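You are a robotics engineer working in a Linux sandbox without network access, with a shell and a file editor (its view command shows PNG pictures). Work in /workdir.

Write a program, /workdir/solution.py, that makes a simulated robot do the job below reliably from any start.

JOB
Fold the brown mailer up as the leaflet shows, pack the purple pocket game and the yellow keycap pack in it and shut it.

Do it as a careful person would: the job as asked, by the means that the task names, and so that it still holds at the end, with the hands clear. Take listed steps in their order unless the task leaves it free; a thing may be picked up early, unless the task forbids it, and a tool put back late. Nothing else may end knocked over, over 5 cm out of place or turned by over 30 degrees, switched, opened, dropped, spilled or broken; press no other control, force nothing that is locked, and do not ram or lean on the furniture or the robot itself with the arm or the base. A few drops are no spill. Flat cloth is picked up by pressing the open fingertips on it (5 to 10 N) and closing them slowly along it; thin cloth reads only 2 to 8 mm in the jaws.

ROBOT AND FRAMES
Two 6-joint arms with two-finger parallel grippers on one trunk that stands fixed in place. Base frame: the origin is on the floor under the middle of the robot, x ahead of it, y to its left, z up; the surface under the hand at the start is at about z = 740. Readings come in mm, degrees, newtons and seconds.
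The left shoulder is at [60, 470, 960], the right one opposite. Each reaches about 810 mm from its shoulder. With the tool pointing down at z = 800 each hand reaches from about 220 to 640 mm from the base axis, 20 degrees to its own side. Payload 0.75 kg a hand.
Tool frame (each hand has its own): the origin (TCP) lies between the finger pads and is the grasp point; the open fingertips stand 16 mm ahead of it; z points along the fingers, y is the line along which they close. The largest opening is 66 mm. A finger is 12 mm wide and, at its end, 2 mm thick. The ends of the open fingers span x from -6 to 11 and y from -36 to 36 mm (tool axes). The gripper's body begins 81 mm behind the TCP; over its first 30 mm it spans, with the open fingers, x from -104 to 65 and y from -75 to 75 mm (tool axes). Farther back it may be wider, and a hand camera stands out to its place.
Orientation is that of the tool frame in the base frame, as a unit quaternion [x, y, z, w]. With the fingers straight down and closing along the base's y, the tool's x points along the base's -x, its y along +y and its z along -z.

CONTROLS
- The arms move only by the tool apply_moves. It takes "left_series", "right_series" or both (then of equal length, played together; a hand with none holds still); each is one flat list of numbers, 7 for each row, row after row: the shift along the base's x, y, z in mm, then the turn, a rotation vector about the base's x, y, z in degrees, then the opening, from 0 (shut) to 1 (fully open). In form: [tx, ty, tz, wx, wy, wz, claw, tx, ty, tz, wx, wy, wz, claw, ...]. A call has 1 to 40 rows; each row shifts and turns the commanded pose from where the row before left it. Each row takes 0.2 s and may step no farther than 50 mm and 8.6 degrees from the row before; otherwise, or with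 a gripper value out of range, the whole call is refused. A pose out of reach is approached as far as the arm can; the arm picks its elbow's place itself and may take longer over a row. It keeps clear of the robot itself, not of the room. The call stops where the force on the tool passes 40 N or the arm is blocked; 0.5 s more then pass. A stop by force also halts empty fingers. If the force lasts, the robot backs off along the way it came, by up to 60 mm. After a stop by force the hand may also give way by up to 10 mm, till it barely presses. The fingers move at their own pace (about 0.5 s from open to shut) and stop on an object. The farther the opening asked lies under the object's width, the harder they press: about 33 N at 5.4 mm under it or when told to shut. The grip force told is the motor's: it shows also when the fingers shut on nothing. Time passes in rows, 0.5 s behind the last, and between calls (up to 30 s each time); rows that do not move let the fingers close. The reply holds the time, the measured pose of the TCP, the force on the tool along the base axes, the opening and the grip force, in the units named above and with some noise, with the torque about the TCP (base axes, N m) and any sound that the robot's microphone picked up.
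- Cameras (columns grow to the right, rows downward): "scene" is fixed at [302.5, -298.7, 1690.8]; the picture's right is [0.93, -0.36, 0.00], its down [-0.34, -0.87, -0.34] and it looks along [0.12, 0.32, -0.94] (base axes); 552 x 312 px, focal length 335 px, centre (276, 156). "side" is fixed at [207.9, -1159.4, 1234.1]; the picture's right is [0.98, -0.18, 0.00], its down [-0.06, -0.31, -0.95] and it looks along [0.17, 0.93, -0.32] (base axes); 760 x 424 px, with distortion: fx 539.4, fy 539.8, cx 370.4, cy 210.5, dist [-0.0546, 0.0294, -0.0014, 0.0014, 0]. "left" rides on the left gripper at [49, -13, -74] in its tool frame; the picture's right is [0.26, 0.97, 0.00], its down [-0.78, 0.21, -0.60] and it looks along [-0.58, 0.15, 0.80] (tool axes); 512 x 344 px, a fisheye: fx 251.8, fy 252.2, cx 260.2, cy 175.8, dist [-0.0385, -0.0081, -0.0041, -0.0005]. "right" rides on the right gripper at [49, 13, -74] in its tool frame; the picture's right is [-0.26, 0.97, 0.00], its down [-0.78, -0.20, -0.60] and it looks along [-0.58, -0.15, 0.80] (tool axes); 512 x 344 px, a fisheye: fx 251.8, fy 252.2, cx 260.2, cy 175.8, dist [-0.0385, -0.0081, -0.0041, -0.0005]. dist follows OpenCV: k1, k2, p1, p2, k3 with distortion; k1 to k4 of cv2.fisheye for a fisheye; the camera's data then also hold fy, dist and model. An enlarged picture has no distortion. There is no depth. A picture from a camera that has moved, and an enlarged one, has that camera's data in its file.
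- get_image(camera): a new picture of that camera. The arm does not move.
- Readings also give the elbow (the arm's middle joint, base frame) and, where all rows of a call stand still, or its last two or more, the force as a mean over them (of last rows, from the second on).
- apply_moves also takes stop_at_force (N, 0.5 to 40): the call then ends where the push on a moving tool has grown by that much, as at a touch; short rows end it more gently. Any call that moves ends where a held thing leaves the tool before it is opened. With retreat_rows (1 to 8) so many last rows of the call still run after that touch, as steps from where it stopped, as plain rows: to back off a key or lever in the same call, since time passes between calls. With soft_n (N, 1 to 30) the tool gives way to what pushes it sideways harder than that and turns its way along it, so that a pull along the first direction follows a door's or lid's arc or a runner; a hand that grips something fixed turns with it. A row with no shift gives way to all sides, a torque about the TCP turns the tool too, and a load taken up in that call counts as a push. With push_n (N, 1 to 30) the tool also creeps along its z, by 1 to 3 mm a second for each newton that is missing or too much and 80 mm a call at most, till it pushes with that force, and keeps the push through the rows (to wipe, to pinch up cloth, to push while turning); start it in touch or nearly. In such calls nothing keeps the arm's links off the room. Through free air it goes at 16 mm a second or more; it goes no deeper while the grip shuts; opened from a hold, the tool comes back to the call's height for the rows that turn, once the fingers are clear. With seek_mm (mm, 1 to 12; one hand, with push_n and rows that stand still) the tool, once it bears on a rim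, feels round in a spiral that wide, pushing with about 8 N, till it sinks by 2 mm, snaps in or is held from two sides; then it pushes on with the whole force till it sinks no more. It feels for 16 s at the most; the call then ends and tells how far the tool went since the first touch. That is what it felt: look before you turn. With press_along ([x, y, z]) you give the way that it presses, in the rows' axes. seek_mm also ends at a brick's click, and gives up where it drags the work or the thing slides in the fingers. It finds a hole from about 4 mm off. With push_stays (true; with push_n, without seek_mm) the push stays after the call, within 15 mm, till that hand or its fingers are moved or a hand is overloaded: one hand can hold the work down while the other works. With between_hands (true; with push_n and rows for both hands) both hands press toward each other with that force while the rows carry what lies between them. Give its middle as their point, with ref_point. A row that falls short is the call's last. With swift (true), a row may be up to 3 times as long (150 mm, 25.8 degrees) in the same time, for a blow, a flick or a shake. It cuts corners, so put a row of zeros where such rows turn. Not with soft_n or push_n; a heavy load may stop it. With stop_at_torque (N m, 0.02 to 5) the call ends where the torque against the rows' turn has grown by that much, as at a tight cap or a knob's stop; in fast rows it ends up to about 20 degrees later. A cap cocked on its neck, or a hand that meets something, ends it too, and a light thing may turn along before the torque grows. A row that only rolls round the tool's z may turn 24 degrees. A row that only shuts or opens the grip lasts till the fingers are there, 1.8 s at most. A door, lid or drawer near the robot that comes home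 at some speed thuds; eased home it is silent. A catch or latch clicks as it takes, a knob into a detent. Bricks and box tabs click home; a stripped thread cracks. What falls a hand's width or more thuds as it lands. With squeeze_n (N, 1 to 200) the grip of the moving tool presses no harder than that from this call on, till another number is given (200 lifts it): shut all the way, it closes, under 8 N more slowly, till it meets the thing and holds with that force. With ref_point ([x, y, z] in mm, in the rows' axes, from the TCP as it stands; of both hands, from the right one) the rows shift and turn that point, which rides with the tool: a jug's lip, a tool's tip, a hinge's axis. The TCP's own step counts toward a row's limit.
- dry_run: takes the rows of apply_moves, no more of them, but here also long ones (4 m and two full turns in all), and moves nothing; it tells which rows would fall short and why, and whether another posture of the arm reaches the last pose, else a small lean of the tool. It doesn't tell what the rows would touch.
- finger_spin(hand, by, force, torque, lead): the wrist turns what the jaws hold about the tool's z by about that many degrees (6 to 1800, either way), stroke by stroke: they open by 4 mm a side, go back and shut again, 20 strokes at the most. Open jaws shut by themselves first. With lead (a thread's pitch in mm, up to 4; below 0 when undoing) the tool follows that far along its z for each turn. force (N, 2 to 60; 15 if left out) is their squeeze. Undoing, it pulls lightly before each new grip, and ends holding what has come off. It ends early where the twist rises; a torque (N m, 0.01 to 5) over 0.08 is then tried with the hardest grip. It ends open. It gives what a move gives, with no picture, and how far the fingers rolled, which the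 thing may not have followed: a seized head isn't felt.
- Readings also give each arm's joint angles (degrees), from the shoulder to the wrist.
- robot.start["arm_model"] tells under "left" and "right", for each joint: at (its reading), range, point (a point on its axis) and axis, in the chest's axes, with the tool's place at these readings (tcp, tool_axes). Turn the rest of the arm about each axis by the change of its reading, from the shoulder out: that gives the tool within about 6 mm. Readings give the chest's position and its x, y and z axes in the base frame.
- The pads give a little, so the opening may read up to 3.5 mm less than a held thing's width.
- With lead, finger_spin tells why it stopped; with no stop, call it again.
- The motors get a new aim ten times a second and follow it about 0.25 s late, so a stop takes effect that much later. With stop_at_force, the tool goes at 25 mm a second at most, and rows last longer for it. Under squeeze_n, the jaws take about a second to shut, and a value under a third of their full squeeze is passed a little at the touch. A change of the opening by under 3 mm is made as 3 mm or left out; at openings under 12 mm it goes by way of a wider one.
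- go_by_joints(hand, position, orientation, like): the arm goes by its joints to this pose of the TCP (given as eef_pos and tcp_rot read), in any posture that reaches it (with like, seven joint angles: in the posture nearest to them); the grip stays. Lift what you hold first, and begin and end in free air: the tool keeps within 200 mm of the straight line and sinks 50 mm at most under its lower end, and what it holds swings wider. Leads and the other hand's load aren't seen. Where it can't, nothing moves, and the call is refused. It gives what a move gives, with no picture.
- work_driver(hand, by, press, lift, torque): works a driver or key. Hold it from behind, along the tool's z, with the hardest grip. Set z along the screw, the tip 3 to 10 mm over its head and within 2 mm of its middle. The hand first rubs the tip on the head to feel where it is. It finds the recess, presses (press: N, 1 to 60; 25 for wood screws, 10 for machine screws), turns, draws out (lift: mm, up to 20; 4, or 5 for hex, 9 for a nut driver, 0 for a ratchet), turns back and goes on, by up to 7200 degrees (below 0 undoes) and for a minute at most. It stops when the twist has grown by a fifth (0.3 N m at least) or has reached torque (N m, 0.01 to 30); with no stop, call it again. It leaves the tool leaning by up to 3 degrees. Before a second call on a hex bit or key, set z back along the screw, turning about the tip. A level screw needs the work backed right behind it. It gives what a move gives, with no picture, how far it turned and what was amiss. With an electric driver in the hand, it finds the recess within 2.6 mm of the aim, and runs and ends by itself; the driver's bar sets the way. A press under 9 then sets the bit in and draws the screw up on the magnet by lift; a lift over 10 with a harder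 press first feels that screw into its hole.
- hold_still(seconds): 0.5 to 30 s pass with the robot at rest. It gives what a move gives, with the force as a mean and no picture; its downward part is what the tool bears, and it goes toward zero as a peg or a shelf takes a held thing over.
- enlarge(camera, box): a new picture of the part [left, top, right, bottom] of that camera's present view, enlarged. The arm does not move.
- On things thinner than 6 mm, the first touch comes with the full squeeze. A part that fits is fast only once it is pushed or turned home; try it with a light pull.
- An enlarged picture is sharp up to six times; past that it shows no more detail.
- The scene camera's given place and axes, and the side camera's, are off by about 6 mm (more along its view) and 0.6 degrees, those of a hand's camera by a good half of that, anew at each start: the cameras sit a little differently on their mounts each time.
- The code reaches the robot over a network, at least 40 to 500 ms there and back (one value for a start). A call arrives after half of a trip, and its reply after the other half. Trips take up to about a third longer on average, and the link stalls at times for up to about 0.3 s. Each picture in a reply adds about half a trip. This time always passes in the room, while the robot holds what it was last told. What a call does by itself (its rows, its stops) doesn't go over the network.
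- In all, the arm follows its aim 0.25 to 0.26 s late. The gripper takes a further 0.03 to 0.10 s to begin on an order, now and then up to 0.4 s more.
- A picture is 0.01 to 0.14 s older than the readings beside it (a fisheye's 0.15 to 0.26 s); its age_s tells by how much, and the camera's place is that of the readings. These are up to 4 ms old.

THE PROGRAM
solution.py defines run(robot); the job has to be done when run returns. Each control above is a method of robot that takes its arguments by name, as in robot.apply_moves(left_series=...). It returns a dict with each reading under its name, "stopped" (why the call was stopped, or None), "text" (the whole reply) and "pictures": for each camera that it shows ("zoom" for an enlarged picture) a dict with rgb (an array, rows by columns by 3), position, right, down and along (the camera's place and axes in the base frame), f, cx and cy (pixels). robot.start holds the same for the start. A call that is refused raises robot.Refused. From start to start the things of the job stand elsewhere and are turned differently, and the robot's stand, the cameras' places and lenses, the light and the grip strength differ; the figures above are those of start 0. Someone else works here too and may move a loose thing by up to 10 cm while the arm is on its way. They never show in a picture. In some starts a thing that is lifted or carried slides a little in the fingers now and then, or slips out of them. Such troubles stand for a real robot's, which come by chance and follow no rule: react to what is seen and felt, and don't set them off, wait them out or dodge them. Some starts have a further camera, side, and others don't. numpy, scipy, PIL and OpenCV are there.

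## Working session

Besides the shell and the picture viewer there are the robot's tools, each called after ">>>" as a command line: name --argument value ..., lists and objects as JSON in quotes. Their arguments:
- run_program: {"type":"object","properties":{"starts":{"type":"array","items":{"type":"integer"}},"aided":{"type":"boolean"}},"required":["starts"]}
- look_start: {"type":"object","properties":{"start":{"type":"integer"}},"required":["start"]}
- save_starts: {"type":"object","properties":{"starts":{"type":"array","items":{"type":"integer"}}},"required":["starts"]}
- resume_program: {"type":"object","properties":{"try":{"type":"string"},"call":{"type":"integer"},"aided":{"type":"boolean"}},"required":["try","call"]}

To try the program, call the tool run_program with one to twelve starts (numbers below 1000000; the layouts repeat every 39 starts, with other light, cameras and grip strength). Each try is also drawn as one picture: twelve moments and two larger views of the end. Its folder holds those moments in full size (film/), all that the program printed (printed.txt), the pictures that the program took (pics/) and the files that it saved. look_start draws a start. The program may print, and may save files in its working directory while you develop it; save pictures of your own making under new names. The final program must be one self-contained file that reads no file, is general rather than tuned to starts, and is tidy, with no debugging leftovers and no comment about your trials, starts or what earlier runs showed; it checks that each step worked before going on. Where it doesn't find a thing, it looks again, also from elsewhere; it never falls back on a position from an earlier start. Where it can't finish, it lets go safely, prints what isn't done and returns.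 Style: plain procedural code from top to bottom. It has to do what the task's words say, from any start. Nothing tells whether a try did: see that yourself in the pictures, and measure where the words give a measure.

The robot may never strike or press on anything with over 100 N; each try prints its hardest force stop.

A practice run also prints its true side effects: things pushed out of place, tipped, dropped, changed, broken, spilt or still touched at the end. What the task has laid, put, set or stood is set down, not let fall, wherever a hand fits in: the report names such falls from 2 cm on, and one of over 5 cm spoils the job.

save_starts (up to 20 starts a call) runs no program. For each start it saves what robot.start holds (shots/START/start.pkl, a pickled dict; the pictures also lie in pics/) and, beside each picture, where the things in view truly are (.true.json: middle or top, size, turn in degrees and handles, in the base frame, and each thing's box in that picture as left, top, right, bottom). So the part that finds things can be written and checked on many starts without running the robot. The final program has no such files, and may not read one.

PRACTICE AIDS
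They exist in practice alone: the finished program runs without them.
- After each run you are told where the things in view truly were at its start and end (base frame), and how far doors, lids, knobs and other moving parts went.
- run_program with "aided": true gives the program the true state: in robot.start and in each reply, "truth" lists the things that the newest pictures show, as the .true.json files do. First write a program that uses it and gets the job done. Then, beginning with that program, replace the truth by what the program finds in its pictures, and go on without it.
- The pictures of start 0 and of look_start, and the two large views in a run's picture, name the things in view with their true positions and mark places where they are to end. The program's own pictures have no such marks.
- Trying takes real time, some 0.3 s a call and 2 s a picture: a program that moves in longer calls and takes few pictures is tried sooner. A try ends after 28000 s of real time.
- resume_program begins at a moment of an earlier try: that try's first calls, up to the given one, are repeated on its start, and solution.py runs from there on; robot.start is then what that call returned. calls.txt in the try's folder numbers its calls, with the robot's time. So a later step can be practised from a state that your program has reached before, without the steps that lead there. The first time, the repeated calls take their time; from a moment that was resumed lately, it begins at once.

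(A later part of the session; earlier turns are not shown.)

```bash
cd /workdir/dev; cat p3_*.py p4_*.py
```

```text
# ---------------------------------------------------------------- the arms
# A hand's pose is that of its fingertips. A "chain" is an arm as the robot takes it to be, an "arm" is as calibrated.

JOINTS = [0, 1, 3, 4, 5, 6]
FRICTION = np.array([0.17, 1.0, 0.38, 0.17, 0.2, 0.21])     # degrees by which a joint trails its aim
STIFFNESS = np.array([43, 265, 227, 78, 37, 10.4])          # N m per radian
TIP = frame((0, 0, 16))
DOWN = np.diag([-1.0, 1.0, -1.0])
WIDEST = 66.0
BODY = np.array([(x, side * y, -back) for side in (-1, 1)           # corners of the hand's body, from the fingertips
                 for x, y, back in ((-130, 22, 160), (-130, 22, 115), (-18, 74, 95), (18, 74, 95), (65, 23, 86))])


def new_state(robot):
    """All that the program knows: about the arms, the cameras, the mailer and the packs."""
    start = robot.start
    state = {"robot": robot, "reply": start, "lenses": start["pictures"], "folds": {}, "packs": {}, "sights": [],
             "holder": None, "mount": {name: np.zeros(6) for name in start["pictures"]},
             "chain": {}, "arm": {}, "errors": {}, "weight": {}, "command": {}, "doubt": {}, "last": {}}
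    chest = frame(start["chest position"], np.array(start["chest axes"]).T)
    for hand in HANDS:
        model = start["arm_model"][hand]
        axes = np.array(model["axis"])[JOINTS]
        state["chain"][hand] = {
            "at": np.array(model["at"])[JOINTS], "range": np.array(model["range"])[JOINTS],
            "points": carry(chest, np.array(model["point"])[JOINTS]),
            "axes": axes / np.linalg.norm(axes, axis=1, keepdims=True) @ chest[:3, :3].T,
            "tip": chest @ frame(model["tcp"], squared_up(model["tool_axes"])) @ TIP}
        state["arm"][hand], state["errors"][hand], state["weight"][hand] = state["chain"][hand], np.zeros(12), 1.0
        guess_command(state, hand)
    return state


def corrected(chain, errors):
    """The chain with offsets on its six joints and with its shoulder shifted and tilted."""
    shoulder = frame(chain["points"][1])
    shift = shoulder @ twist(errors[6:]) @ inverse(shoulder)
    return {**chain, "at": chain["at"] - errors[:6], "points": carry(shift, chain["points"]),
            "axes": chain["axes"] @ shift[:3, :3].T, "tip": shift @ chain["tip"]}


def forward(chain, angles):
    """Pose of the fingertips, its change per radian of each joint, and the places of the joints."""
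    pose, points, axes = np.eye(4), [], []
    for point, axis, angle in zip(chain["points"], chain["axes"], angles - chain["at"]):
        points.append(pose[:3, :3] @ point + pose[:3, 3])
        axes.append(pose[:3, :3] @ axis)
        pose = pose @ hinge(point, axis, angle)
    pose = pose @ chain["tip"]
    axes, points = np.array(axes), np.array(points)
    return pose, np.vstack([np.cross(axes, pose[:3, 3] - points).T, axes.T]), points


def sag(chain, angles):
    """Degrees by which the arm's weight pulls each joint off its aim."""
    pose, jacobian, points = forward(chain, angles)
    levers = np.tile(27.0 * pose[:3, 2], (6, 1))
    levers[:2] += 1.02 * (points[2] - points[:2])
    levers[:3] += 0.8 * (points[4] - points[:3])
    return np.degrees((jacobian[3:].T * np.cross(levers, [0, 0, -9.81e-3])).sum(1) / STIFFNESS)


def solve_joints(chain, goal, angles):
    """Joint angles for a pose; out of reach the hand leans rather than fall short."""
    weights = np.array([1, 1, 1, 60, 60, 60.0])
    low, high = chain["range"][:, 0] + 4, chain["range"][:, 1] - 4
    low[2] = 26
    angles = np.clip(angles, low, high)
    for _ in range(25):
        pose, jacobian, _ = forward(chain, angles)
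        miss = weights * np.r_[goal[:3, 3] - pose[:3, 3], cv2.Rodrigues(goal[:3, :3] @ pose[:3, :3].T)[0][:, 0]]
        slope = jacobian * weights[:, None]
        for _ in range(2):
            step = np.degrees(np.linalg.solve(slope.T @ slope + 4.0 * np.eye(6), slope.T @ miss))
            slope[:, ((angles <= low) & (step < 0)) | ((angles >= high) & (step > 0))] = 0
        angles = np.clip(angles + step * min(1, 15 / (np.abs(step).max() + 1e-9)), low, high)
        if np.abs(step).max() < 0.01:
            break
    return angles


def posture(chain, goal):
    """The joint angles for a pose, with the wrist bent the usual way."""
    guess = np.array([45.0, 40, 100, 0, 55, 0])
    for _ in range(3):
        points = forward(chain, guess)[2]
        wrist = np.linalg.norm(forward(chain, guess)[0][:3, 3] - points[4])
        miss = goal[:3, 3] - wrist * goal[:3, 2] - points[4]
        axes = forward(chain, guess)[1][3:, :3].T
        guess[:3] += np.clip(np.degrees(np.linalg.lstsq(np.cross(axes, points[4] - points[:3]).T, miss, rcond=0.02)[0]), -25, 25)
    tries = [np.r_[guess[:3], forearm, bend, roll] for forearm in range(-60, 151, 30) for bend in (30, 70)
             for roll in range(-160, 161, 40)]
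    return solve_joints(chain, goal, max(tries, key=lambda q: (forward(chain, q)[0][:3, :3] * goal[:3, :3]).sum()))


def awkwardness(state, hand, pose):
    """How far a pose is out of reach or brings the hand's body too near the robot's stand."""
    reached = forward(state["arm"][hand], posture(state["arm"][hand], pose))[0]
    body = carry(pose, BODY)
    inside = np.minimum(STAND_FRONT + 15 - body[:, 0], STAND_TOP + 15 - body[:, 2])
    return np.linalg.norm((reached - pose)[:3] * (60, 60, 60, 1)) + max(inside.max(), 0)


def read_joints(state, hand):
    return np.array(state["reply"][hand + "_joint angles"], float)[JOINTS]


def hand_pose(state, hand):
    """Where the fingertips truly are."""
    return forward(state["arm"][hand], read_joints(state, hand))[0]


def guess_command(state, hand):
    """Takes the commanded pose, which no reading tells, to be the one that holds the arm where it is."""
    chain, angles = state["chain"][hand], read_joints(state, hand)
    state["command"][hand] = forward(chain, angles - state["weight"][hand] * sag(chain, angles))[0] @ inverse(TIP)
    state["doubt"][hand] = np.diag(np.array([4, 4, 5, 0.7, 0.7, 0.7, 0.15]) ** 2)
    state["last"][hand] = None


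def learn_command(state, hand, expected, trusted):
    """Kalman step for the commanded pose and the arm's weight, from where a free move has ended."""
    chain, angles = state["chain"][hand], read_joints(state, hand)
    pose, jacobian, _ = forward(chain, angles)
    effect = np.zeros((6, 6))
    effect[:3, :3] = np.eye(3)
    effect[3:, 3:] = np.radians(pose[:3, :3])
    effect[:3, 3:] = np.cross(effect[3:, 3:].T, pose[:3, :3] @ TIP[:3, 3]).T
    slope = np.column_stack([np.degrees(np.linalg.pinv(jacobian) @ effect), sag(chain, angles)])
    noise = np.array([0.12, 0.14, 0.14, 0.2, 0.2, 0.2]) * np.where(trusted, 1, 20)
    noise[[3, 5]] /= max(abs(np.sin(np.radians(angles[4]))), 0.01)
    doubt = state["doubt"][hand] + np.diag(np.array([0.1, 0.1, 0.1, 0.02, 0.02, 0.02, 0]) ** 2)
    spread = slope @ doubt @ slope.T + np.diag(noise ** 2)
    miss = angles - expected
    surprise = miss @ np.linalg.solve(spread, miss) / 15
    gain = doubt @ slope.T @ np.linalg.inv(spread + max(surprise - 1, 0) * np.diag(noise ** 2))
    change, command = gain @ miss, state["command"][hand]
    state["doubt"][hand] = (np.eye(7) - gain @ slope) @ doubt
    state["command"][hand] = frame(command[:3, 3] + change[:3], command[:3, :3] @ turn(change[3:6]))
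    state["weight"][hand] += change[6]


def between(start, goal, count):
    spin = turn_vector(goal[:3, :3] @ start[:3, :3].T)
    return [frame(start[:3, 3] + (goal[:3, 3] - start[:3, 3]) * k / count, turn(spin * k / count) @ start[:3, :3])
            for k in range(1, count + 1)]


def rows_needed(start, goal, step):
    spin = np.linalg.norm(turn_vector(goal[:3, :3] @ start[:3, :3].T))
    return int(max(1, np.ceil(np.linalg.norm(goal[:3, 3] - start[:3, 3]) / step), np.ceil(spin / min(7, step / 2 + 1))))


def by_joints(chain, first, last, step):
    """A straight way for the fingertips on which the wrist turns evenly from one posture to the other."""
    start, goal = forward(chain, first)[0][:3, 3], forward(chain, last)[0][:3, 3]
    count = int(max(np.abs(last - first).max() / 7, np.linalg.norm(goal - start) / step)) + 1
    return [frame(start + (goal - start) * part, forward(chain, first + (last - first) * part)[0][:3, :3])
            for part in np.arange(1, count) / count]


def row(pose, opening=0.0, force=(0, 0, 0)):
    """A fingertip pose with the opening and the force that the tips are to put on what they touch."""
    return pose, float(opening), np.array(force, float)


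def plan_aims(state, hand, path):
    """Joint aims for the rows: each leads its joint by its friction, its weight and the force wanted."""
    chain, arm, angles = state["chain"][hand], state["arm"][hand], read_joints(state, hand)
    lead, aims = np.zeros(6), []
    for pose, _, force in path:
        wanted = solve_joints(arm, pose, angles)
        lead = np.clip(lead + 6 * (wanted - angles), -FRICTION, FRICTION)
        angles = wanted
        load = np.degrees(forward(arm, angles)[1][:3].T @ force / 1000 / STIFFNESS)
        rest = angles + load - state["weight"][hand] * sag(chain, angles)
        aims.append(rest + lead)
    return aims + [aims[-1], aims[-1], rest], angles, np.abs(lead) > 0.99 * FRICTION


def play(state, paths, touching, options):
    """Sends the paths to the arms; returns how many of their rows were done."""
    count = len(next(iter(paths.values())))
    plans = {hand: plan_aims(state, hand, path) for hand, path in paths.items()}
    tools = {hand: [state["command"][hand]] + [forward(state["chain"][hand], aim)[0] @ inverse(TIP) for aim in plan[0]]
             for hand, plan in plans.items()}
    rows, source = {hand: [] for hand in paths}, []
    for k in range(count + 3):
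        moves = {hand: np.r_[tool[k + 1][:3, 3] - tool[k][:3, 3],
                             turn_vector(tool[k + 1][:3, :3] @ tool[k][:3, :3].T)] for hand, tool in tools.items()}
        parts = int(max(max(np.linalg.norm(m[:3]) / 48, np.linalg.norm(m[3:]) / 8.3) for m in moves.values())) + 1
        source += [min(k, count - 1)] * parts
        for hand, step in moves.items():
            rows[hand] += [[*(step / parts), np.clip(paths[hand][source[-1]][1] / WIDEST, 0, 1)]] * parts
    for first in range(0, len(source), 40):
        series = {hand + "_series": np.ravel(rows[hand][first:first + 40]).tolist() for hand in rows}
        state["reply"] = state["robot"].apply_moves(**series, **options)
        stopped = state["reply"]["stopped"]
        if stopped:
            number = re.search(r"row (\d+)", stopped)
            done = source[min(first + int(number.group(1)) - 1 if number else first, len(source) - 1)]
            for hand in HANDS:
                guess_command(state, hand)
            return done
    for hand, (_, wanted, moved) in plans.items():
        state["command"][hand] = tools[hand][-1]
        state["last"][hand] = paths[hand][-1]
        if hand not in touching and not paths[hand][-1][2].any():
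            learn_command(state, hand, wanted, moved)
    return count


def follow(state, paths, touching=(), carrying=False, **options):
    """Plays rows for one hand or both; a hand in touching may be held up by what it touches."""
    for _ in range(4):
        count = max(len(path) for path in paths.values())
        paths = {hand: list(path) + [path[-1]] * (count - len(path)) for hand, path in paths.items()}
        resting = {hand: [last] for hand, last in state["last"].items() if last and hand not in paths}
        done = play(state, paths, touching, options)
        if done == count:
            return True
        if carrying or "left the tool" not in state["reply"]["stopped"]:
            break
        paths, touching = {**resting, **{hand: path[done:] for hand, path in paths.items()}}, HANDS
    return False


def route(state, hand, stops, step):
    """Rows from where the hand was last sent through the stops, step mm apart."""
    chain = state["arm"][hand]
    pose, _, force = state["last"][hand] or row(hand_pose(state, hand))
    angles = solve_joints(chain, pose, read_joints(state, hand))
    path = []
    for goal, goal_opening, goal_force in stops:
        poses = between(pose, goal, rows_needed(pose, goal, step))
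        if len(poses) > 2 and not np.allclose(pose[:3, :3], goal[:3, :3], atol=0.1):
            first, angles = angles, posture(chain, goal)
            if np.abs(angles - first)[3:].max() > 60:
                poses = by_joints(chain, first, angles, step) + [goal]
        else:
            angles = solve_joints(chain, goal, angles)
        for k, between_pose in enumerate(poses, 1):
            path.append((between_pose, goal_opening, force + (goal_force - force) * k / len(poses)))
        pose, force = goal, goal_force
    return path


def move(state, step=30, touching=(), **stops):
    return follow(state, {hand: route(state, hand, way, step) for hand, way in stops.items()}, touching)


def rest(state, seconds):
    state["reply"] = state["robot"].hold_still(seconds=seconds)


def lean(hand, outward=0.0, away=0.0, roll=0.0):
    """Tool axes: rolled, then leaning away from the robot and out to the hand's own side."""
    return rx(-SIDE[hand] * outward) @ ry(away) @ rz(SIDE[hand] * roll) @ DOWN


# ---------------------------------------------------------------- calibration
# A sight is a camera's pose as measured from the flat blank. Many sights give the joints' offsets,
# the cameras' errors on their mounts and the blank's place.

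SIGHT_POSES = [(270, 140, 880, 20, -25, -15), (410, 290, 860, 55, -10, 165), (340, 140, 900, 50, -15, 60),
               (320, 220, 850, -5, -10, -75), (350, 330, 860, 60, 25, -45), (400, 140, 860, 0, 0, 170)]
ARM_DOUBT = np.array([1.2, 0.7, 0.7, 2.5, 2.5, 3.5, 6, 6, 0.7, 0.25, 0.25, 0.01])
LYING = np.array([30, 30, 0.3, 0.1, 0.1, 10])       # how a thing on the table may lie off its expected pose


def mount_doubt(name):
    return np.array([3, 3, 7, 0.35, 0.35, 0.35] if name in HANDS else [7, 7, 15, 0.6, 0.6, 0.6])


def camera_doubt(name):
    """How far a calibrated camera may still be off in one picture."""
    return np.repeat([0.8, 0.12] if name in HANDS else [0.4, 0.03], 3)


def true_camera(state, name, picture, angles):
    camera = camera_frame(picture) @ twist(state["mount"][name])
    if name not in HANDS:
        return camera
    return forward(state["arm"][name], angles)[0] @ inverse(forward(state["chain"][name], angles)[0]) @ camera


def take_view(state, name, around=None):
    """A new picture; that of a fixed camera is enlarged around the given point."""
    robot, picture = state["robot"], None
    if name not in HANDS and around is not None:
        lens = state["lenses"][name]
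        local = carry(inverse(camera_frame(lens)), around)
        size = np.array(lens["rgb"].shape[1::-1])
        half = np.minimum(290 * lens["f"] / np.linalg.norm(local), size / 2 - 1)
        middle = np.clip(pixels(lens, local), half, size - half)
        box = [int(edge) for edge in (*(middle - half), *(middle + half))]
        picture = robot.enlarge(camera=name, box=box)["pictures"]["zoom"]
    picture = picture or robot.get_image(camera=name)["pictures"][name]
    angles = read_joints(state, name) if name in HANDS else None
    view = make_view(picture, true_camera(state, name, picture, angles))
    return {**view, "name": name, "angles": angles, "doubt": camera_doubt(name)}


def fixed_cameras(state):
    return [name for name in state["lenses"] if name not in HANDS]


def take_views(state, hands):
    middle = carry(on_table(state["place"]), (60, 0, 30))
    return [take_view(state, name, middle) for name in fixed_cameras(state) + list(hands)]


def measure_sight(view, place, rough):
    """The camera's pose in the blank's frame, with the weights of its six numbers; None if the blank isn't seen."""
    reaches, doubt = (6, 4, 3, 2, 2), 6 * camera_doubt("left")
    if rough:
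        place = search(MAILER, {}, [view], place, (72, 72), place[2] + np.arange(-12, 13, 3))[0]
        reaches, doubt = (24, 16, 10) + reaches, np.repeat([15, 4], 3)
    fitted = fit_outline(MAILER, [{**view, "doubt": doubt}], on_table(place), {}, np.full(6, 0.01), {}, reaches)
    if fitted["hits"] < 70:
        return None
    spread = (fitted["spread"][6:, 6:] + np.diag(camera_doubt(view["name"]) ** 2) / 2) / 3
    return {"name": view["name"], "picture": view["picture"], "angles": view["angles"],
            "camera": inverse(fitted["pose"]) @ fitted["cameras"][0],
            "weights": np.linalg.inv(np.linalg.cholesky(spread))}


def adjust(state, groups):
    """Fits offsets, mounts and one place of the blank for each group of sights; returns the sights that agree."""
    names = list(state["mount"])
    prior = np.concatenate([ARM_DOUBT] * 2 + [mount_doubt(name) for name in names])

    def misses(x):
        state["errors"] = dict(zip(HANDS, x[:24].reshape(2, 12)))
        state["arm"] = {hand: corrected(state["chain"][hand], state["errors"][hand]) for hand in HANDS}
        state["mount"] = dict(zip(names, x[24:len(prior)].reshape(-1, 6)))
        found = []
        for (_, sights), place in zip(groups, x[len(prior):].reshape(-1, 3)):
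            for sight in sights:
                camera = true_camera(state, sight["name"], sight["picture"], sight["angles"])
                error = inverse(on_table(place) @ sight["camera"]) @ camera
                found.append(sight["weights"] @ np.r_[error[:3, 3], turn_vector(error[:3, :3])])
        return np.array(found).reshape(-1, 6)

    x = np.concatenate([*state["errors"].values(), *state["mount"].values(), *(place for place, _ in groups)])
    for tolerance in (50, 12, 6):
        trust = 1 / np.hypot(1, np.linalg.norm(misses(x), axis=1, keepdims=True) / tolerance) ** 2
        x = least_squares(lambda y: np.r_[(misses(y) * trust).ravel(), y[:len(prior)] / prior], x, max_nfev=4).x
    sizes = np.linalg.norm(misses(x), axis=1)
    state["place"] = x[-3:]
    state["sizes"] = sizes  # DEV
    return [sight for sight, size in zip(sum((sights for _, sights in groups), []), sizes) if size < 10]


def learn_from(state, views, rough):
    """Adds the views' sights of the flat blank to the calibration; tells whether enough of them agree."""
    for searching in [True] * rough + [False]:
        sights = [measure_sight(view, state["place"], searching) for view in views]
        groups = state["sights"] + [(state["place"], [sight for sight in sights if sight])]
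        if not groups[-1][1]:
            return False
        agreed = adjust(state, groups)
        for view in views:
            view["camera"] = true_camera(state, view["name"], view["picture"], view["angles"])
    if any(sum(sight["name"] == hand for sight in agreed) < len(SIGHT_POSES) - 1 for hand in HANDS):
        return False
    state["sights"] = groups[:-1] + [(state["place"], groups[-1][1])]
    return True


def calibrate(state):
    """Finds the blank and shows it to all cameras, to those of the hands from several sides; returns the views."""
    for _ in range(3):
        views = []
        for k, (x, y, z, *angles) in enumerate(SIGHT_POSES):
            move(state, **{hand: [row(frame((x, SIDE[hand] * y, z), lean(hand, *angles)), WIDEST)] for hand in HANDS})
            views += [take_view(state, hand) for hand in HANDS]
            if k == 4:
                state["place"], _ = search(MAILER, {}, views, np.array([320, 0]), (160, 260), range(-60, 61, 4))
                views += take_views(state, ())
        if learn_from(state, views, True):
            return views
    raise Stuck("the flat mailer was not found")


# ---------------------------------------------------------------- looking

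def look(state, hands, choices=({},)):
    """Updates the mailer's place and folds; choices are the folds that a move may have left, the likeliest first."""
    views, place, folds = take_views(state, hands), state["place"], state["folds"]
    for _ in range(2):
        scores = [agreement(views, on_table(place), {**folds, **choice}) for choice in choices]
        choice = choices[int(np.argmax(np.array(scores) - 40 * (np.arange(len(scores)) > 0)))]
        found, _ = search(MAILER, {**folds, **choice}, views, place, (120, 120), place[2] + np.arange(-32, 33, 4))
        if agreement(views, on_table(found), {**folds, **choice}) <= max(scores):
            break
        place = found
    folds = {**folds, **choice}
    loose = {name: 8.0 if name in choice else 3.0 for name in folds}
    fitted = fit_outline(MAILER, views, on_table(place), folds, LYING, loose, (10, 6, 4, 3, 2, 2))
    state["fitted"] = fitted  # DEV
    if fitted["hits"] < 60:
        raise Stuck("the mailer was lost from sight")
    state["place"] = place_of(fitted["pose"])
    state["folds"].update({name: fitted["folds"][name] for name in choice})
    return views


def hidden(view, things):
    """Mask of the given (shape, place, folds) in the view, with a margin."""
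    masks = [silhouette(view, view["camera"], shape, placed(shape, on_table(place), folds)) for shape, place, folds in things]
    return cv2.dilate(np.max(masks, axis=0), np.ones((5, 5))) > 0


def known_things(state, but=None):
    packs = [(PACKS[name], place, {}) for name, place in state["packs"].items() if name != but]
    return [(MAILER, state["place"], state["folds"])] + packs


def find_pack(state, name, views, near=None):
    """Updates a pack's place from the views, searching the whole work area or only near a place."""
    shape = PACKS[name]
    if shape["colour"] == "yellow":
        views = [{**view, "yellow": np.where(hidden(view, known_things(state, name)), np.float32(-0.4), view["yellow"])}
                 for view in views]
    centre, slack = (np.array([400, 0]), (220, 520)) if near is None else (near, (140, 140))
    place, score = search(shape, {}, views, centre, slack, range(0, 180, 10))
    fitted = fit_outline(shape, views, on_table(place), {}, LYING, {}, (12, 8, 5, 3, 2, 2))
    state["dev"] = score, fitted["hits"], np.sqrt(np.diag(fitted["spread"])[[0, 1, 5]])  # DEV
    if score < 0.45 or fitted["hits"] < 30:
        return False
    state["packs"][name] = place_of(fitted["pose"])
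    return True


def survey(state, views):
    """Finds the packs, the table's near edge and the spots where the table is not free."""
    for name in PACKS:
        if not find_pack(state, name, views):
            raise Stuck("the " + name + " was not found")
    clear = 0
    for view in views:
        if view["name"] in HANDS:
            shade = np.where(hidden(view, known_things(state)), -1, np.clip(np.maximum(view["yellow"], view["purple"]), -1, 1))
            clear = clear - top_view(view, shade.astype(np.float32), (450, 0), (300, 520), 4, TABLE)
    blocked = cv2.morphologyEx((clear < 0.3).astype(np.uint8), cv2.MORPH_OPEN, np.ones((3, 3)))
    state["edge"] = 150 + 4 * np.argmax(blocked.mean(axis=1) < 0.3)
    spots = np.argwhere(blocked) * 4 + (150, -520)
    state["blocked"] = spots[spots[:, 0] > state["edge"] + 20]


def work_place(state, hands, behind, ahead):
    """The nearest place for the mailer that leaves the hands so much room toward the robot and away from it."""
    x, y = state["blocked"].T
    near = (x > 440) & np.any([np.abs(SIDE[hand] * y - 90) < 140 for hand in hands], axis=0)
    low, high = max(STAND_FRONT + behind, state["edge"] + 125), min(x[near].min(initial=999) - ahead, 410)
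    return np.array([np.clip(state["place"][0], low, high) if low < high else (low + high) / 2, 0, 0])


def room_ahead(state, y, yaw):
    """The farthest x at which the flat blank keeps clear of what stands behind it."""
    rim = carry(on_table((0, y, yaw)), np.vstack([panel["rim"][::2] for panel in PANELS.values()]))
    far = state["blocked"][state["blocked"][:, 0] > 440]
    gaps = np.where(np.abs(far[:, 1:] - rim[:, 1]) < 12, far[:, :1] - rim[:, 0], 999)
    return gaps.min(initial=999) - 14
```

```bash
cd /workdir/dev; cat p5_*.py p6_*.py
```

```text
# ---------------------------------------------------------------- moves in the mailer frame

# Ways to pin the mailer with two fingertips: (u, v, z), lean, opening, push inward and down, height of hovering.
HOLDS = {"middle": ((70, 50, 2), (25, 0, -90), 60, (0, 15), 30),
         "side": ((2, 134, 2), (33, 0, 90), 60, (0, 24), 25),
         "floor": ((-4, 97, 3.5), (-2.5, -8, 180), 60, (0, 22), 70),
         "rim": ((-26, 66, 62.5), (52, 0, 90), 38, (3, 24), 20),
         "edge": ((-27, 77, 62.6), (38, 0, 90), 34, (0, 27), 20)}
WEDGE = np.array([(x * (6 + 0.31 * back) + 1, y * (1.5 + 0.43 * back), -back)      # points on the shut fingers
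                  for back in range(0, 44, 2) for x in (-1, 0, 1) for y in (-1, 0, 1)])


class Blocked(Exception):
    """A move that was stopped, or a grip that missed."""


def at(state, pose, opening=0.0, force=(0, 0, 0)):
    """A row whose pose and force are given in the mailer frame."""
    mailer = on_table(state["place"])
    return row(mailer @ pose, opening, mailer[:3, :3] @ np.asarray(force, float))


def finger_at(point, rotation, opening, toward):
    """Pose that puts one fingertip on the point; the other finger lies toward the given direction."""
    side = np.sign(rotation[:, 1] @ np.asarray(toward, float))
    return frame(np.asarray(point, float) + side * rotation[:, 1] * opening / 2, rotation)


def on_panel(folds, name, point):
    """Where a point of the flat blank gets to."""
    return carry(panel_frames(folds)[name], point)


def against(folds, name, spot, rotation, clear=0.0):
    """Pose of the shut fingers that just touch a panel's outer face, with their tips over the spot."""
    panel, outline = panel_frames(folds)[name], PANELS[name]["outline"].astype(np.float32)
    local = WEDGE @ (panel[:3, :3].T @ rotation).T + (*spot, 0)
    depth = max(point[2] for point in local if cv2.pointPolygonTest(outline, tuple(point[:2]), True) > -1)
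    return frame(carry(panel, (*spot, -depth - clear)), rotation)


def width(state, hand):
    return state["reply"][hand + "_width"]


def travel(state, hand, *stops, step=30):
    if not move(state, step, **{hand: stops}):
        raise Blocked()


def work(state, hand, path, **options):
    """Plays rows in which the hand touches something."""
    if not follow(state, {hand: path}, HANDS, **options):
        raise Blocked()


def steer(state, hand, path, rows=6):
    """Follows a path against a load, making up after every few rows for how far the soft arm has given way."""
    trim = np.zeros(3)
    for first in range(0, len(path), rows):
        part = path[first:first + rows]
        work(state, hand, [(shifted(pose, trim), opening, force) for pose, opening, force in part])
        trim = np.clip(trim + 0.7 * (part[-1][0] - hand_pose(state, hand))[:3, 3], -12, 12)


def stand_by(state, *hands):
    """Takes hands out to their sides, where their cameras see the mailer."""
    poses = {hand: frame((335, SIDE[hand] * 260, TABLE + 170), lean(hand, 15, 0, -75)) for hand in hands}
    move(state, **{hand: [row(pose, WIDEST)] for hand, pose in poses.items()})


def back_off(state, hand):
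    """Opens the jaws a little and draws the fingers out along their length, then up."""
    pose, opening = hand_pose(state, hand), min(width(state, hand) + 14, WIDEST)
    drawn = [pose @ frame((0, 0, -back)) for back in (0, 0, 0, 6, 20, 45, 70)]
    path = drawn + [shifted(drawn[-1], (0, 0, up)) for up in (25, 50)]
    follow(state, {hand: [row(pose, opening) for pose in path]}, HANDS, squeeze_n=200)


def press_down(state, hand, pose, opening, force):
    """Sets the fingertips down from above the pose and presses there."""
    path = route(state, hand, [at(state, shifted(pose, (0, 0, 8)), opening)], 8)
    path += [at(state, shifted(pose, (0, 0, up)), opening) for up in (5, 2.5, 0)]
    work(state, hand, path + [at(state, pose, opening, np.array(force) * part) for part in (0.3, 0.65, 1)])


def hold_pose(hand, kind):
    (u, v, z), angles, opening, (inward, down), _ = HOLDS[kind]
    return frame((u, SIDE[hand] * v, z), lean(hand, *angles)), opening, (0, -SIDE[hand] * inward, -down)


def release(state):
    """Lifts the hand that holds the mailer, if one does, and takes it aside."""
    if state["holder"]:
        (hand, kind), state["holder"] = state["holder"], None
        pose, opening, _ = state["last"][hand] or row(hand_pose(state, hand), width(state, hand))
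        way = np.array([0, 0, 0.5]) - 0.6 * pose[:3, 2]
        path = [shifted(pose, way * part * (HOLDS[kind][4] + 15)) for part in (0, 0.1, 0.3, 0.6, 1)]
        path += [shifted(path[-1], (0, SIDE[hand] * out, out / 2)) for out in (30, 60)]
        follow(state, {hand: [row(pose, opening) for pose in path]}, HANDS)
        stand_by(state, hand)


def holding(state, hand, kind):
    """Whether this hand's fingertips still press on their spot."""
    miss = inverse(on_table(state["place"])) @ hand_pose(state, hand) - hold_pose(hand, kind)[0]
    return state["holder"] == (hand, kind) and state["last"][hand] and np.linalg.norm(miss[:2, 3]) < 7


def hold(state, hand, kind):
    """Pins the mailer with this hand, unless it still does so."""
    pose, opening, force = hold_pose(hand, kind)
    hover = shifted(pose, (0, 0, HOLDS[kind][4]))
    for _ in range(4):
        if holding(state, hand, kind):
            return
        release(state)
        before = state["place"]
        travel(state, hand, at(state, shifted(hover, (0, SIDE[hand] * 50, 60)), opening), at(state, hover, opening))
        state["holder"] = (hand, kind)
        look(state, [OTHER[hand]])
        if np.abs(state["place"] - before).max() < 8:
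            press_down(state, hand, pose, opening, force)
            look(state, [OTHER[hand]])
    if not holding(state, hand, kind):
        raise Blocked()


def slide(state, goal, also=None):
    """Slides the mailer to the goal under the holder's fingertips; the other hand may ride along in a pose."""
    hand, start = state["holder"][0], state["place"]
    grip, opening, force = hold_pose(*state["holder"])
    grip[:2, 3] = (inverse(on_table(start)) @ hand_pose(state, hand))[:2, 3]
    reach = np.linalg.norm(goal[:2] - start[:2]) + 2.5 * abs(goal[2] - start[2])
    paths = {hand: [at(state, grip, opening, (0, 0, -8))]}
    for place in steps(start, goal, count=int(reach / 7) + 2):
        if not state["folds"].get("back"):
            place[0] = min(place[0], room_ahead(state, *place[1:]))
        state["place"] = place
        pose = on_table(place) @ grip
        way = pose[:3, 3] - paths[hand][-1][0][:3, 3]
        paths[hand].append(row(pose, opening, 2.8 * way / (np.linalg.norm(way) + 1e-6) + (0, 0, -8)))
        if also is not None:
            paths.setdefault(OTHER[hand], []).append(at(state, also))
    paths[hand] += [at(state, grip, opening, np.array(force) * part) for part in (0.4, 0.7, 1)]
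    if not follow(state, paths, HANDS):
        raise Blocked()


def bring_to(state, hand, kind, goal):
    """Slides the mailer until it lies near the goal."""
    for _ in range(4):
        if (np.abs(state["place"] - goal) < (8, 20, 4.5)).all():
            return
        try:
            hold(state, hand, kind)
            slide(state, goal)
        except Blocked:
            release(state)
        look(state, [OTHER[hand]])
    if (np.abs(state["place"] - goal) > (25, 30, 10)).any():
        raise Stuck("the mailer could not be slid into place")


def make_room(state, hand, behind, ahead):
    """Has the other hand slide the mailer to where this one can work on it."""
    bring_to(state, OTHER[hand], "side", work_place(state, [hand], behind, ahead))


def folded(state, wanted):
    return all(low <= state["folds"].get(name, 0) <= high for name, (low, high) in wanted.items())


def do_step(state, hand, kind, action, wanted, choices):
    """Acts with one hand while the other holds, and looks, until the creases are within their wanted ranges."""
    name = next(iter(wanted))
    for _ in range(4):
        if folded(state, wanted):
            return
        try:
            hold(state, OTHER[hand], kind)
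            action(state, hand, name)
        except Blocked:
            back_off(state, hand)
        stand_by(state, hand)
        look(state, [hand], choices)
    if not folded(state, wanted):
        raise Stuck("the " + name + " panel would not fold")


def angles_of(name, *angles):
    return [{name: angle} for angle in angles]


# ---------------------------------------------------------------- raising a flat panel

def hook_pose(name, spot, rotation, angle, opening):
    """The inner finger stands on the spot; the hand is turned about it like the panel."""
    panel = PANELS[name]
    return finger_at((*spot, CARD - 1), turn(panel["axis"] * angle) @ rotation, opening, panel["outward"])


def hook(state, hand, name):
    """Creases a flat panel a little: one fingertip pins the card by the crease, the other lifts the free edge."""
    s, outward, gap = SIDE[hand], PANELS[name]["outward"], 6
    edge, angles = {"wing": ((171, s * 119.5), (0, -15, 0)), "front": ((-109.5, s * 45), (10, 0, -90)),
                    "inner": ((-4, s * 201.7), (0, -10, 180))}[name.split()[-1]]
    spot, rotation = np.array(edge) + outward[:2] * (gap - WIDEST), lean(hand, *angles)
    flat = hook_pose(name, spot, rotation, -2.6, WIDEST)
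    travel(state, hand, *[at(state, shifted(flat, (0, s * out, up)), WIDEST) for out, up in ((20, 110), (0, 30))])
    press_down(state, hand, flat, WIDEST, (0, 0, -18))
    work(state, hand, [at(state, shifted(flat, -outward * gap / 2 * part), 15, (0, 0, -18))
                       for part in (0, 0.3, 0.6, 1, 1)], squeeze_n=9)
    if width(state, hand) < 40:
        raise Blocked()
    poses = [hook_pose(name, spot, rotation, angle, width(state, hand)) for angle in steps(-2.6, 29, count=11)]
    work(state, hand, [at(state, pose, 15, (0, 0, -15)) for pose in poses])
    rest(state, 4)
    poses = [hook_pose(name, spot, rotation, angle, WIDEST) for angle in steps(29, 29, -2.6, count=4)]
    path = [at(state, pose, WIDEST, (0, 0, -6)) for pose in poses]
    path += [at(state, shifted(flat, (0, 0, up)), WIDEST) for up in (0, 3, 8, 20, 45, 75, 105)]
    work(state, hand, path, squeeze_n=200)


def lift_edge(state, hand, kind, name):
    """Sees to it that a finger fits under the panel's free edge."""
    do_step(state, hand, kind, hook, {name: (7, 110)}, angles_of(name, 0, 13))


# ---------------------------------------------------------------- the back and front walls

def wing_grip(hand, back, wing, reach):
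    """Jaws astride the hand's own lid wing, with the tips that far from its crease."""
    grip = frame((178, SIDE[hand] * (72.3 + reach), CARD / 2), rz(-SIDE[hand] * 24) @ lean(hand, 90) @ rz(180))
    return panel_frames({"back": back, hand + " wing": wing})[hand + " wing"] @ grip


def swing_back(state, hand, name):
    """Takes the lid by its raised wing, swings it up with the back wall, and on over the base."""
    def grip(back, wing, reach=22, opening=0):
        return at(state, wing_grip(hand, back, wing, reach), opening)

    lift_edge(state, hand, "side", hand + " wing")
    travel(state, hand, at(state, frame((150, SIDE[hand] * 130, 120), lean(hand, 10, 0, 60)), 50),
           at(state, shifted(wing_grip(hand, 0, 43, 70), (0, 0, 30)), 50), grip(0, 43, 62, 50), step=20)
    work(state, hand, [grip(0, 43, *key) for key in steps((62, 50), (48, 56), (31, 46), (22, 16), count=4)])
    work(state, hand, [grip(0, 43)] * 4, squeeze_n=20)
    if width(state, hand) < 1:
        raise Blocked()
    work(state, hand, [grip(*key) for key in steps((0, 43), (30, 30), (60, 10), (90, 0))])
    if width(state, hand) < 1:
        raise Blocked()
    state["folds"].update({"back": 85, "lid": 5})
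    slide(state, work_place(state, [hand], 218, 80), wing_grip(hand, 90, 0, 22))
    look(state, HANDS)
    work(state, hand, [grip(*key) for key in steps((90, 0), (110, 0), (130, 0), (148, -3))])
    rest(state, 4)
    work(state, hand, [grip(*key) for key in steps((148, -3), (88, -6), count=10)])
    work(state, hand, [grip(88, 0, reach, 40) for reach in (22, 22, 22, 35, 50, 70, 90, 120)], squeeze_n=200)
    state["folds"].update({"lid": 0, hand + " wing": 4})


OVERBEND = [(146, 8), (152, 14), (156, 19), (159, 23)]      # angle aimed at and force that set a wall upright


def press_back(state, hand, name):
    """Pushes the back wall far over with the fingertips, so that it springs back to upright."""
    def push(angle, clear=0, force=0):
        rotation = lean(hand, np.interp(angle, (90, 140), (60, 30)), np.interp(angle, (90, 140), (24, 16)), -90)
        return at(state, against({"back": angle}, "back", (102, s * 58), rotation, clear), 0, (0, 0, -force))

    s, now = SIDE[hand], state["folds"]["back"]
    travel(state, hand, row(shifted(push(now, 10)[0], (0, s * 110, 50))), push(now, 10))
    path = [push(*key) for key in steps((now, 10), (now, 0), count=3) + steps((now, 0), (115, 0), (138, 0))]
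    work(state, hand, path + [push(angle, 0, force) for angle, force in OVERBEND for _ in range(2)])
    rest(state, 4)
    keys = steps((159, 0, 23), (140, 0, 0), count=3) + steps((140, 0, 0), (110, 0, 0), (88, 10, 0), count=5)
    path = [push(*key) for key in keys]
    work(state, hand, path + [row(shifted(path[-1][0], (0, s * out, 0.4 * out))) for out in (20, 50, 80, 110)])
    state["folds"].update({side + " back ear": -12 for side in HANDS})


def press_front(state, hand, name):
    """Gets one finger under the front wall's raised edge and pushes the wall far over, near the holding hand."""
    def by_edge(angle, depth, out=0, up=0):
        point = on_panel({"front": angle}, "front", (-109.5, v, 0)) + rotation[:, 2] * depth + (-out, 0, up)
        return at(state, finger_at(point, rotation, 50, (1, 0, 0)), 50)

    def by_face(radius, angle, opening, force=0):
        point = on_panel({"front": angle}, "front", (-52.5 - radius, v, 0))
        return at(state, finger_at(point, rotation, opening, (1, 0, 0)), opening, (0, 0, -force))

    lift_edge(state, hand, "side", name)
    rotation, v, now = lean(hand, 25, -15, -90), -SIDE[hand] * 50, min(state["folds"]["front"], 70)
    travel(state, hand, by_edge(now, 7, 8, 90), by_edge(now, 7, 8, 30), by_edge(now, 8, 8))
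    keys = steps((now, 8, 8), (now, 8, 0), count=2) + steps((now, 8, 0), (max(now, 45), 7, 0), (72, 13, 0), count=8)
    path = [by_edge(*key) for key in keys]
    path += [by_face(*key) for key in steps((44, 75, 50), (46, 120, 30), (50, 140, 24), count=7)]
    work(state, hand, path + [by_face(50, angle, 24, force) for angle, force in OVERBEND for _ in range(2)])
    rest(state, 4)
    keys = steps((50, 159, 24, 23), (48, 141, 28, 0), count=3) + steps((48, 141, 28), (46, 110, 40), (50, 80, 50), count=5)
    path = [by_face(*key) for key in keys]
    work(state, hand, path + [row(shifted(path[-1][0], (0, 0, up)), 50) for up in (15, 35, 60)])
    state["folds"].update({side + " front ear": -8 for side in HANDS})


# ---------------------------------------------------------------- ears and wings

def astride(hand, sign, inner, outer, v, z, tilt=66, trail=0):
    """Jaws from the side about the front (-1) or back (1) wall; the tips stand inner and outer mm inside it."""
    yaw = 7 + 0.4 * trail if sign < 0 else -0.6 * trail
    rotation = rz(SIDE[hand] * yaw) @ lean(hand, tilt, 0, -90)
    return finger_at((sign * (52.5 - inner), SIDE[hand] * v, z), rotation, inner - outer, (sign, 0, 0)), inner - outer


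def fold_in(state, hand, name):
    """Sweeps an ear or a wing inward and pinches it against its wall, so that it springs back to square."""
    def key(inner, outer, v, z, *more):
        return at(state, *astride(hand, sign, inner + slant * z, outer + slant * z, crease + v, z, *more))

    sign = -1 if "front" in name else 1
    if "ear" in name:
        crease, slant, first, radii, heights, tilts = 81.5, 0, -30, (41, 33), (17, 38), (50, 66)
    else:
        crease, slant, first, radii, heights, tilts = 73.8, -0.035, -10, (28, 33), (91, 108), (60, 66)
    arc = []
    for angle in range(first, 91, 10):
        radius, z, tilt, trail, opening = (np.interp(angle, (35, 90), ends)
                                           for ends in (radii, heights, tilts, (15, 0), (20, 48)))
        inner = radius * np.sin(np.radians(angle))
        arc.append((inner, inner - opening, radius * np.cos(np.radians(angle)), z, tilt, trail))
    (inner, outer, _, low, *slope), high = arc[0], heights[1]
    inner, outer = min(inner - 1.5, -14), min(outer - 1.5, -34)
    travel(state, hand, key(inner, outer, 100, low + 40, *slope), key(inner, outer, radii[0] + 8, low + 3, *slope))
    pinch = steps(arc[-1][:3], (31, -14, -11.5), (25, -6, -21.5), (19, -1.5, -28.5), (12.3, -1.5, -29.5), count=3)
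    work(state, hand, [key(*values) for values in arc] + [key(*values, high) for values in pinch])
    rest(state, 4)
    loosen = steps(pinch[-1], (26, -1.5, -25.5), (33, -1.5, -9.5), (33, -1.5, 2.5), (30, -4, 28.5), count=3)
    path = [key(*values, high) for values in loosen]
    work(state, hand, path + [key(30, -4, 60, high + 12), key(30, -4, 92, high + 30)])


# ---------------------------------------------------------------- the double side walls

CARRY_KEYS = [(0, 1, 15, 0, 48), (3, 5, 21, 0, 50), (15, 9, 24, 0, 54), (35, 14, 28, 10, 56), (60, 23, 32, 45, 52),
              (80, 31, 36, 60, 45), (88, 40, 38, 56, 32)]                # outer, top, inner, opening, tilt
ROLL_KEYS = [(90, 48, 40, 42, 24), (90, 68, 36, 44, 16), (90, 92, 34, 48, 11),       # outer, top, inner, way along it, tilt
             (90, 96, 44, 50, 9)]
AGAIN_KEYS = [(50, 50, 50, 40, 60), (70, 52, 50, 40, 40), (90, 58, 50, 42, 18)]


def side_pose(hand, upper, opening, tilt):
    """The upper, later inner, fingertip stands at (v, z) of the hand's own side."""
    s = SIDE[hand]
    rotation = lean(hand, tilt, np.interp(tilt, (11, 18, 30), (-30, -22, -8)))
    point = (np.interp(tilt, (9, 18), (11, -1)), s * upper[0], upper[1])
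    return finger_at(point, rotation, opening, rx(-s * tilt) @ (0, s, 0)), opening


def inner_spot(outer, top, inner, along):
    """(v, z) of a point on the inner wall's outer face, that far from its crease."""
    return on_panel({"left outer": outer, "left top": top, "left inner": inner}, "left inner", (0, 147.1 + along, 0))[1:]


def carry_pose(hand, outer, top, inner, opening, tilt):
    """The upper finger bears the inner wall's free edge, and further on its face."""
    slope = np.radians(max(outer + top + inner, 113 - tilt))
    tip = inner_spot(outer, top, inner, 54.6) - 12 * np.array([np.cos(slope), np.sin(slope)])
    return side_pose(hand, tip, opening, tilt)


def roll_pose(hand, outer, top, inner, along, tilt):
    """One fingertip backs the outer wall, the other bears on the inner wall."""
    upper = inner_spot(outer, top, inner, along)
    normal = np.array([np.sin(np.radians(outer)), -np.cos(np.radians(outer))])
    opening = (((83.2, 1.5) - upper) @ normal + 1.5) / np.sin(np.radians(outer + tilt))
    return side_pose(hand, upper, opening, tilt)[0], opening


def raise_side(state, hand):
    """Gets the fingers under the inner wall's edge and carries it up and over, with the outer wall between them."""
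    lift_edge(state, hand, "floor", hand + " inner")
    travel(state, hand, at(state, *side_pose(hand, (215, 70), 0, 46)), at(state, *side_pose(hand, (212, 12), 0, 46)))
    poses = [side_pose(hand, key[:2], 0, key[2]) for key in steps((212, 12, 46), (207, 5, 47), (196, 4, 48), count=3)]
    poses += [carry_pose(hand, *key) for key in steps(*CARRY_KEYS[:4], count=4) + steps(*CARRY_KEYS[3:], count=5)]
    work(state, hand, [at(state, *pose) for pose in poses])
    return [ROLL_KEYS[0]] + steps(*ROLL_KEYS, count=4)


def retake_side(state, hand):
    """Sets the jaws about a side that has sprung back half rolled."""
    pose, _ = roll_pose(hand, *AGAIN_KEYS[0])
    travel(state, hand, *[at(state, pose @ frame((0, 0, -back)), WIDEST) for back in (90, 45)])
    work(state, hand, [at(state, pose @ frame((0, 0, -back)), WIDEST) for back in (30, 15, 5, 0)])
    return steps(*AGAIN_KEYS, *ROLL_KEYS[2:], count=4)


def roll_side(state, hand, name):
    """Raises the outer wall, rolls its top and the inner wall over the ears, and presses the tabs into their slots."""
    keys = retake_side(state, hand) if state["folds"].get(hand + " top", 0) > 42 else raise_side(state, hand)
    steer(state, hand, [at(state, *roll_pose(hand, *key)) for key in keys], 4)
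    jaws = inverse(on_table(state["place"])) @ hand_pose(state, hand)
    inner_tip = carry(jaws, (0, -SIDE[hand] * width(state, hand) / 2, 0))
    along = np.clip(np.linalg.norm(inner_tip[1:] - (SIDE[hand] * 78, 58)), 40, 51)
    keys = steps((90, 96, 44, along, 9), (90, 85, 80, along - 2, 7), (90, 72, 108, along - 2.5, 5.5), count=5)
    shut = roll_pose(hand, *keys[-1])[0]
    work(state, hand, [at(state, *roll_pose(hand, *key)) for key in keys] + [at(state, shut)] * 3)
    for force in (14, 22, 28):
        if state["reply"].get("heard") or width(state, hand) > 14:
            break
        work(state, hand, [at(state, shifted(shut, (0, 0, -3)), 0, (0, 0, -force * part)) for part in (0.6, 0.8, 1, 1)])
    path = [at(state, shut)] + [at(state, shifted(shut, (0, 0, up)), 24) for up in (0, 0, 8, 25, 45, 65, 90)]
    work(state, hand, path)


def side_choices(hand):
    names = [hand + " " + name for name in ("outer", "top", "inner")]
    return [dict(zip(names, angles)) for angles in
            ((90, 81, 98), (0, 0, 0), (0, 1, 13), (20, 5, 15), (45, 20, 20), (50, 50, 50), (80, 60, 60))]


# ---------------------------------------------------------------- the lid

def flap_grip(hand, back, flap, reach):
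    """Jaws astride the tuck flap from the hand's own side, with the tips that far inside its edge."""
    grip = frame((240, SIDE[hand] * 67.2, CARD / 2), rz(-SIDE[hand] * 30) @ lean(hand, 90) @ rz(180))
    return panel_frames({"back": back, "flap": flap})["flap"] @ grip @ frame((0, 0, reach))


def fold_flap(state, hand, name):
    def grip(flap, reach=17, opening=0):
        return at(state, flap_grip(hand, upright, flap, reach), opening)

    upright, now = state["folds"]["back"] + state["folds"].get("lid", 0), state["folds"].get("flap", 0)
    travel(state, hand, grip(now, -70, 30), grip(now, -15, 30))
    work(state, hand, [grip(now, reach, 30) for reach in (-5, 5, 12, 17)] + [grip(now)] * 4, squeeze_n=10)
    if width(state, hand) < 1:
        raise Blocked()
    work(state, hand, [grip(flap) for flap in steps(now, 122, count=20)])
    rest(state, 4)
    work(state, hand, [grip(flap) for flap in steps(122, 72, count=8)])
    work(state, hand, [grip(72, reach, 26) for reach in (17, 17, 10, 0, -15, -40, -70)], squeeze_n=200)


CORNER_KEYS = [(0, 66, 35, -8, 13, 30), (14, 78, 35, 8, 7, 28), (25, 80, 35, 15, 0, 26), (45, 92, 35, 20, 0, 18),
               (54, 114, 34, 20, 0, 12), (66, 114, 32, 20, 0, 12), (76, 104, 20, 20, 0, 12)]


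def corner_pose(hand, lid, flap, ahead, behind, clear, tilt):
    """One fingertip on the lid behind the flap's crease, the other ahead of it on the flap; and their joint force."""
    frames = panel_frames({"back": 89, "lid": lid, "flap": flap})
    rear = carry(frames["lid"], (211.2 - behind, -SIDE[hand] * 12, -clear))
    front = carry(frames["flap"], (211.2 + ahead, -SIDE[hand] * 12, 0))
    chord = rear - front
    pitch = ry(np.degrees(np.arctan2(-chord[2], chord[0])))
    on_flap = max(flap - 66, 0) / ahead
    on_lid = (6.0 * (11 + 0.41 * lid) - on_flap * (101.7 * np.cos(np.radians(flap)) + ahead)) / (101.7 - behind)
    force = on_flap * frames["flap"][:3, 2] + max(on_lid, 0) * frames["lid"][:3, 2]
    middle = (rear + front) / 2 + pitch[:, 2] * 6 * np.sin(np.radians(tilt))
    return frame(middle, pitch @ lean(hand, tilt, 0, -90)), np.linalg.norm(chord), force


def shut_lid(state, hand, name):
    """Brings the lid down with its flap bent in behind the front wall, and presses it home."""
    def on_lid(lid, pitch, force):
        point = on_panel({"back": 89, "lid": lid}, "lid", (191.2, -SIDE[hand] * 12, -1.5))
        return at(state, finger_at(point, ry(pitch) @ lean(hand, 14, 0, -90), 26, (-1, 0, 0)), 26, (0, 0, -force))

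    pose, opening, _ = corner_pose(hand, *CORNER_KEYS[0])
    travel(state, hand, *[at(state, shifted(pose, shift), opening) for shift in ((0, SIDE[hand] * 150, 30), (0, 0, 18))])
    travel(state, hand, at(state, shifted(pose, (0, 0, 4)), opening), step=10)
    steer(state, hand, [at(state, *corner_pose(hand, *key)) for key in steps(*CORNER_KEYS)])
    release(state)
    steer(state, hand, [on_lid(*key) for key in steps((76, -35, 3), (82, 0, 3), (90, 8, 4), count=5)], 5)
    work(state, hand, [on_lid(91, 8, force) for force in (6, 6, 6, 9, 9, 9)])
    rest(state, 4)
    top = on_lid(91, 8, 0)[0]
    work(state, hand, [row(shifted(top, (0, SIDE[hand] * up / 3, up)), 26) for up in (0, 8, 25, 50, 80)])
```

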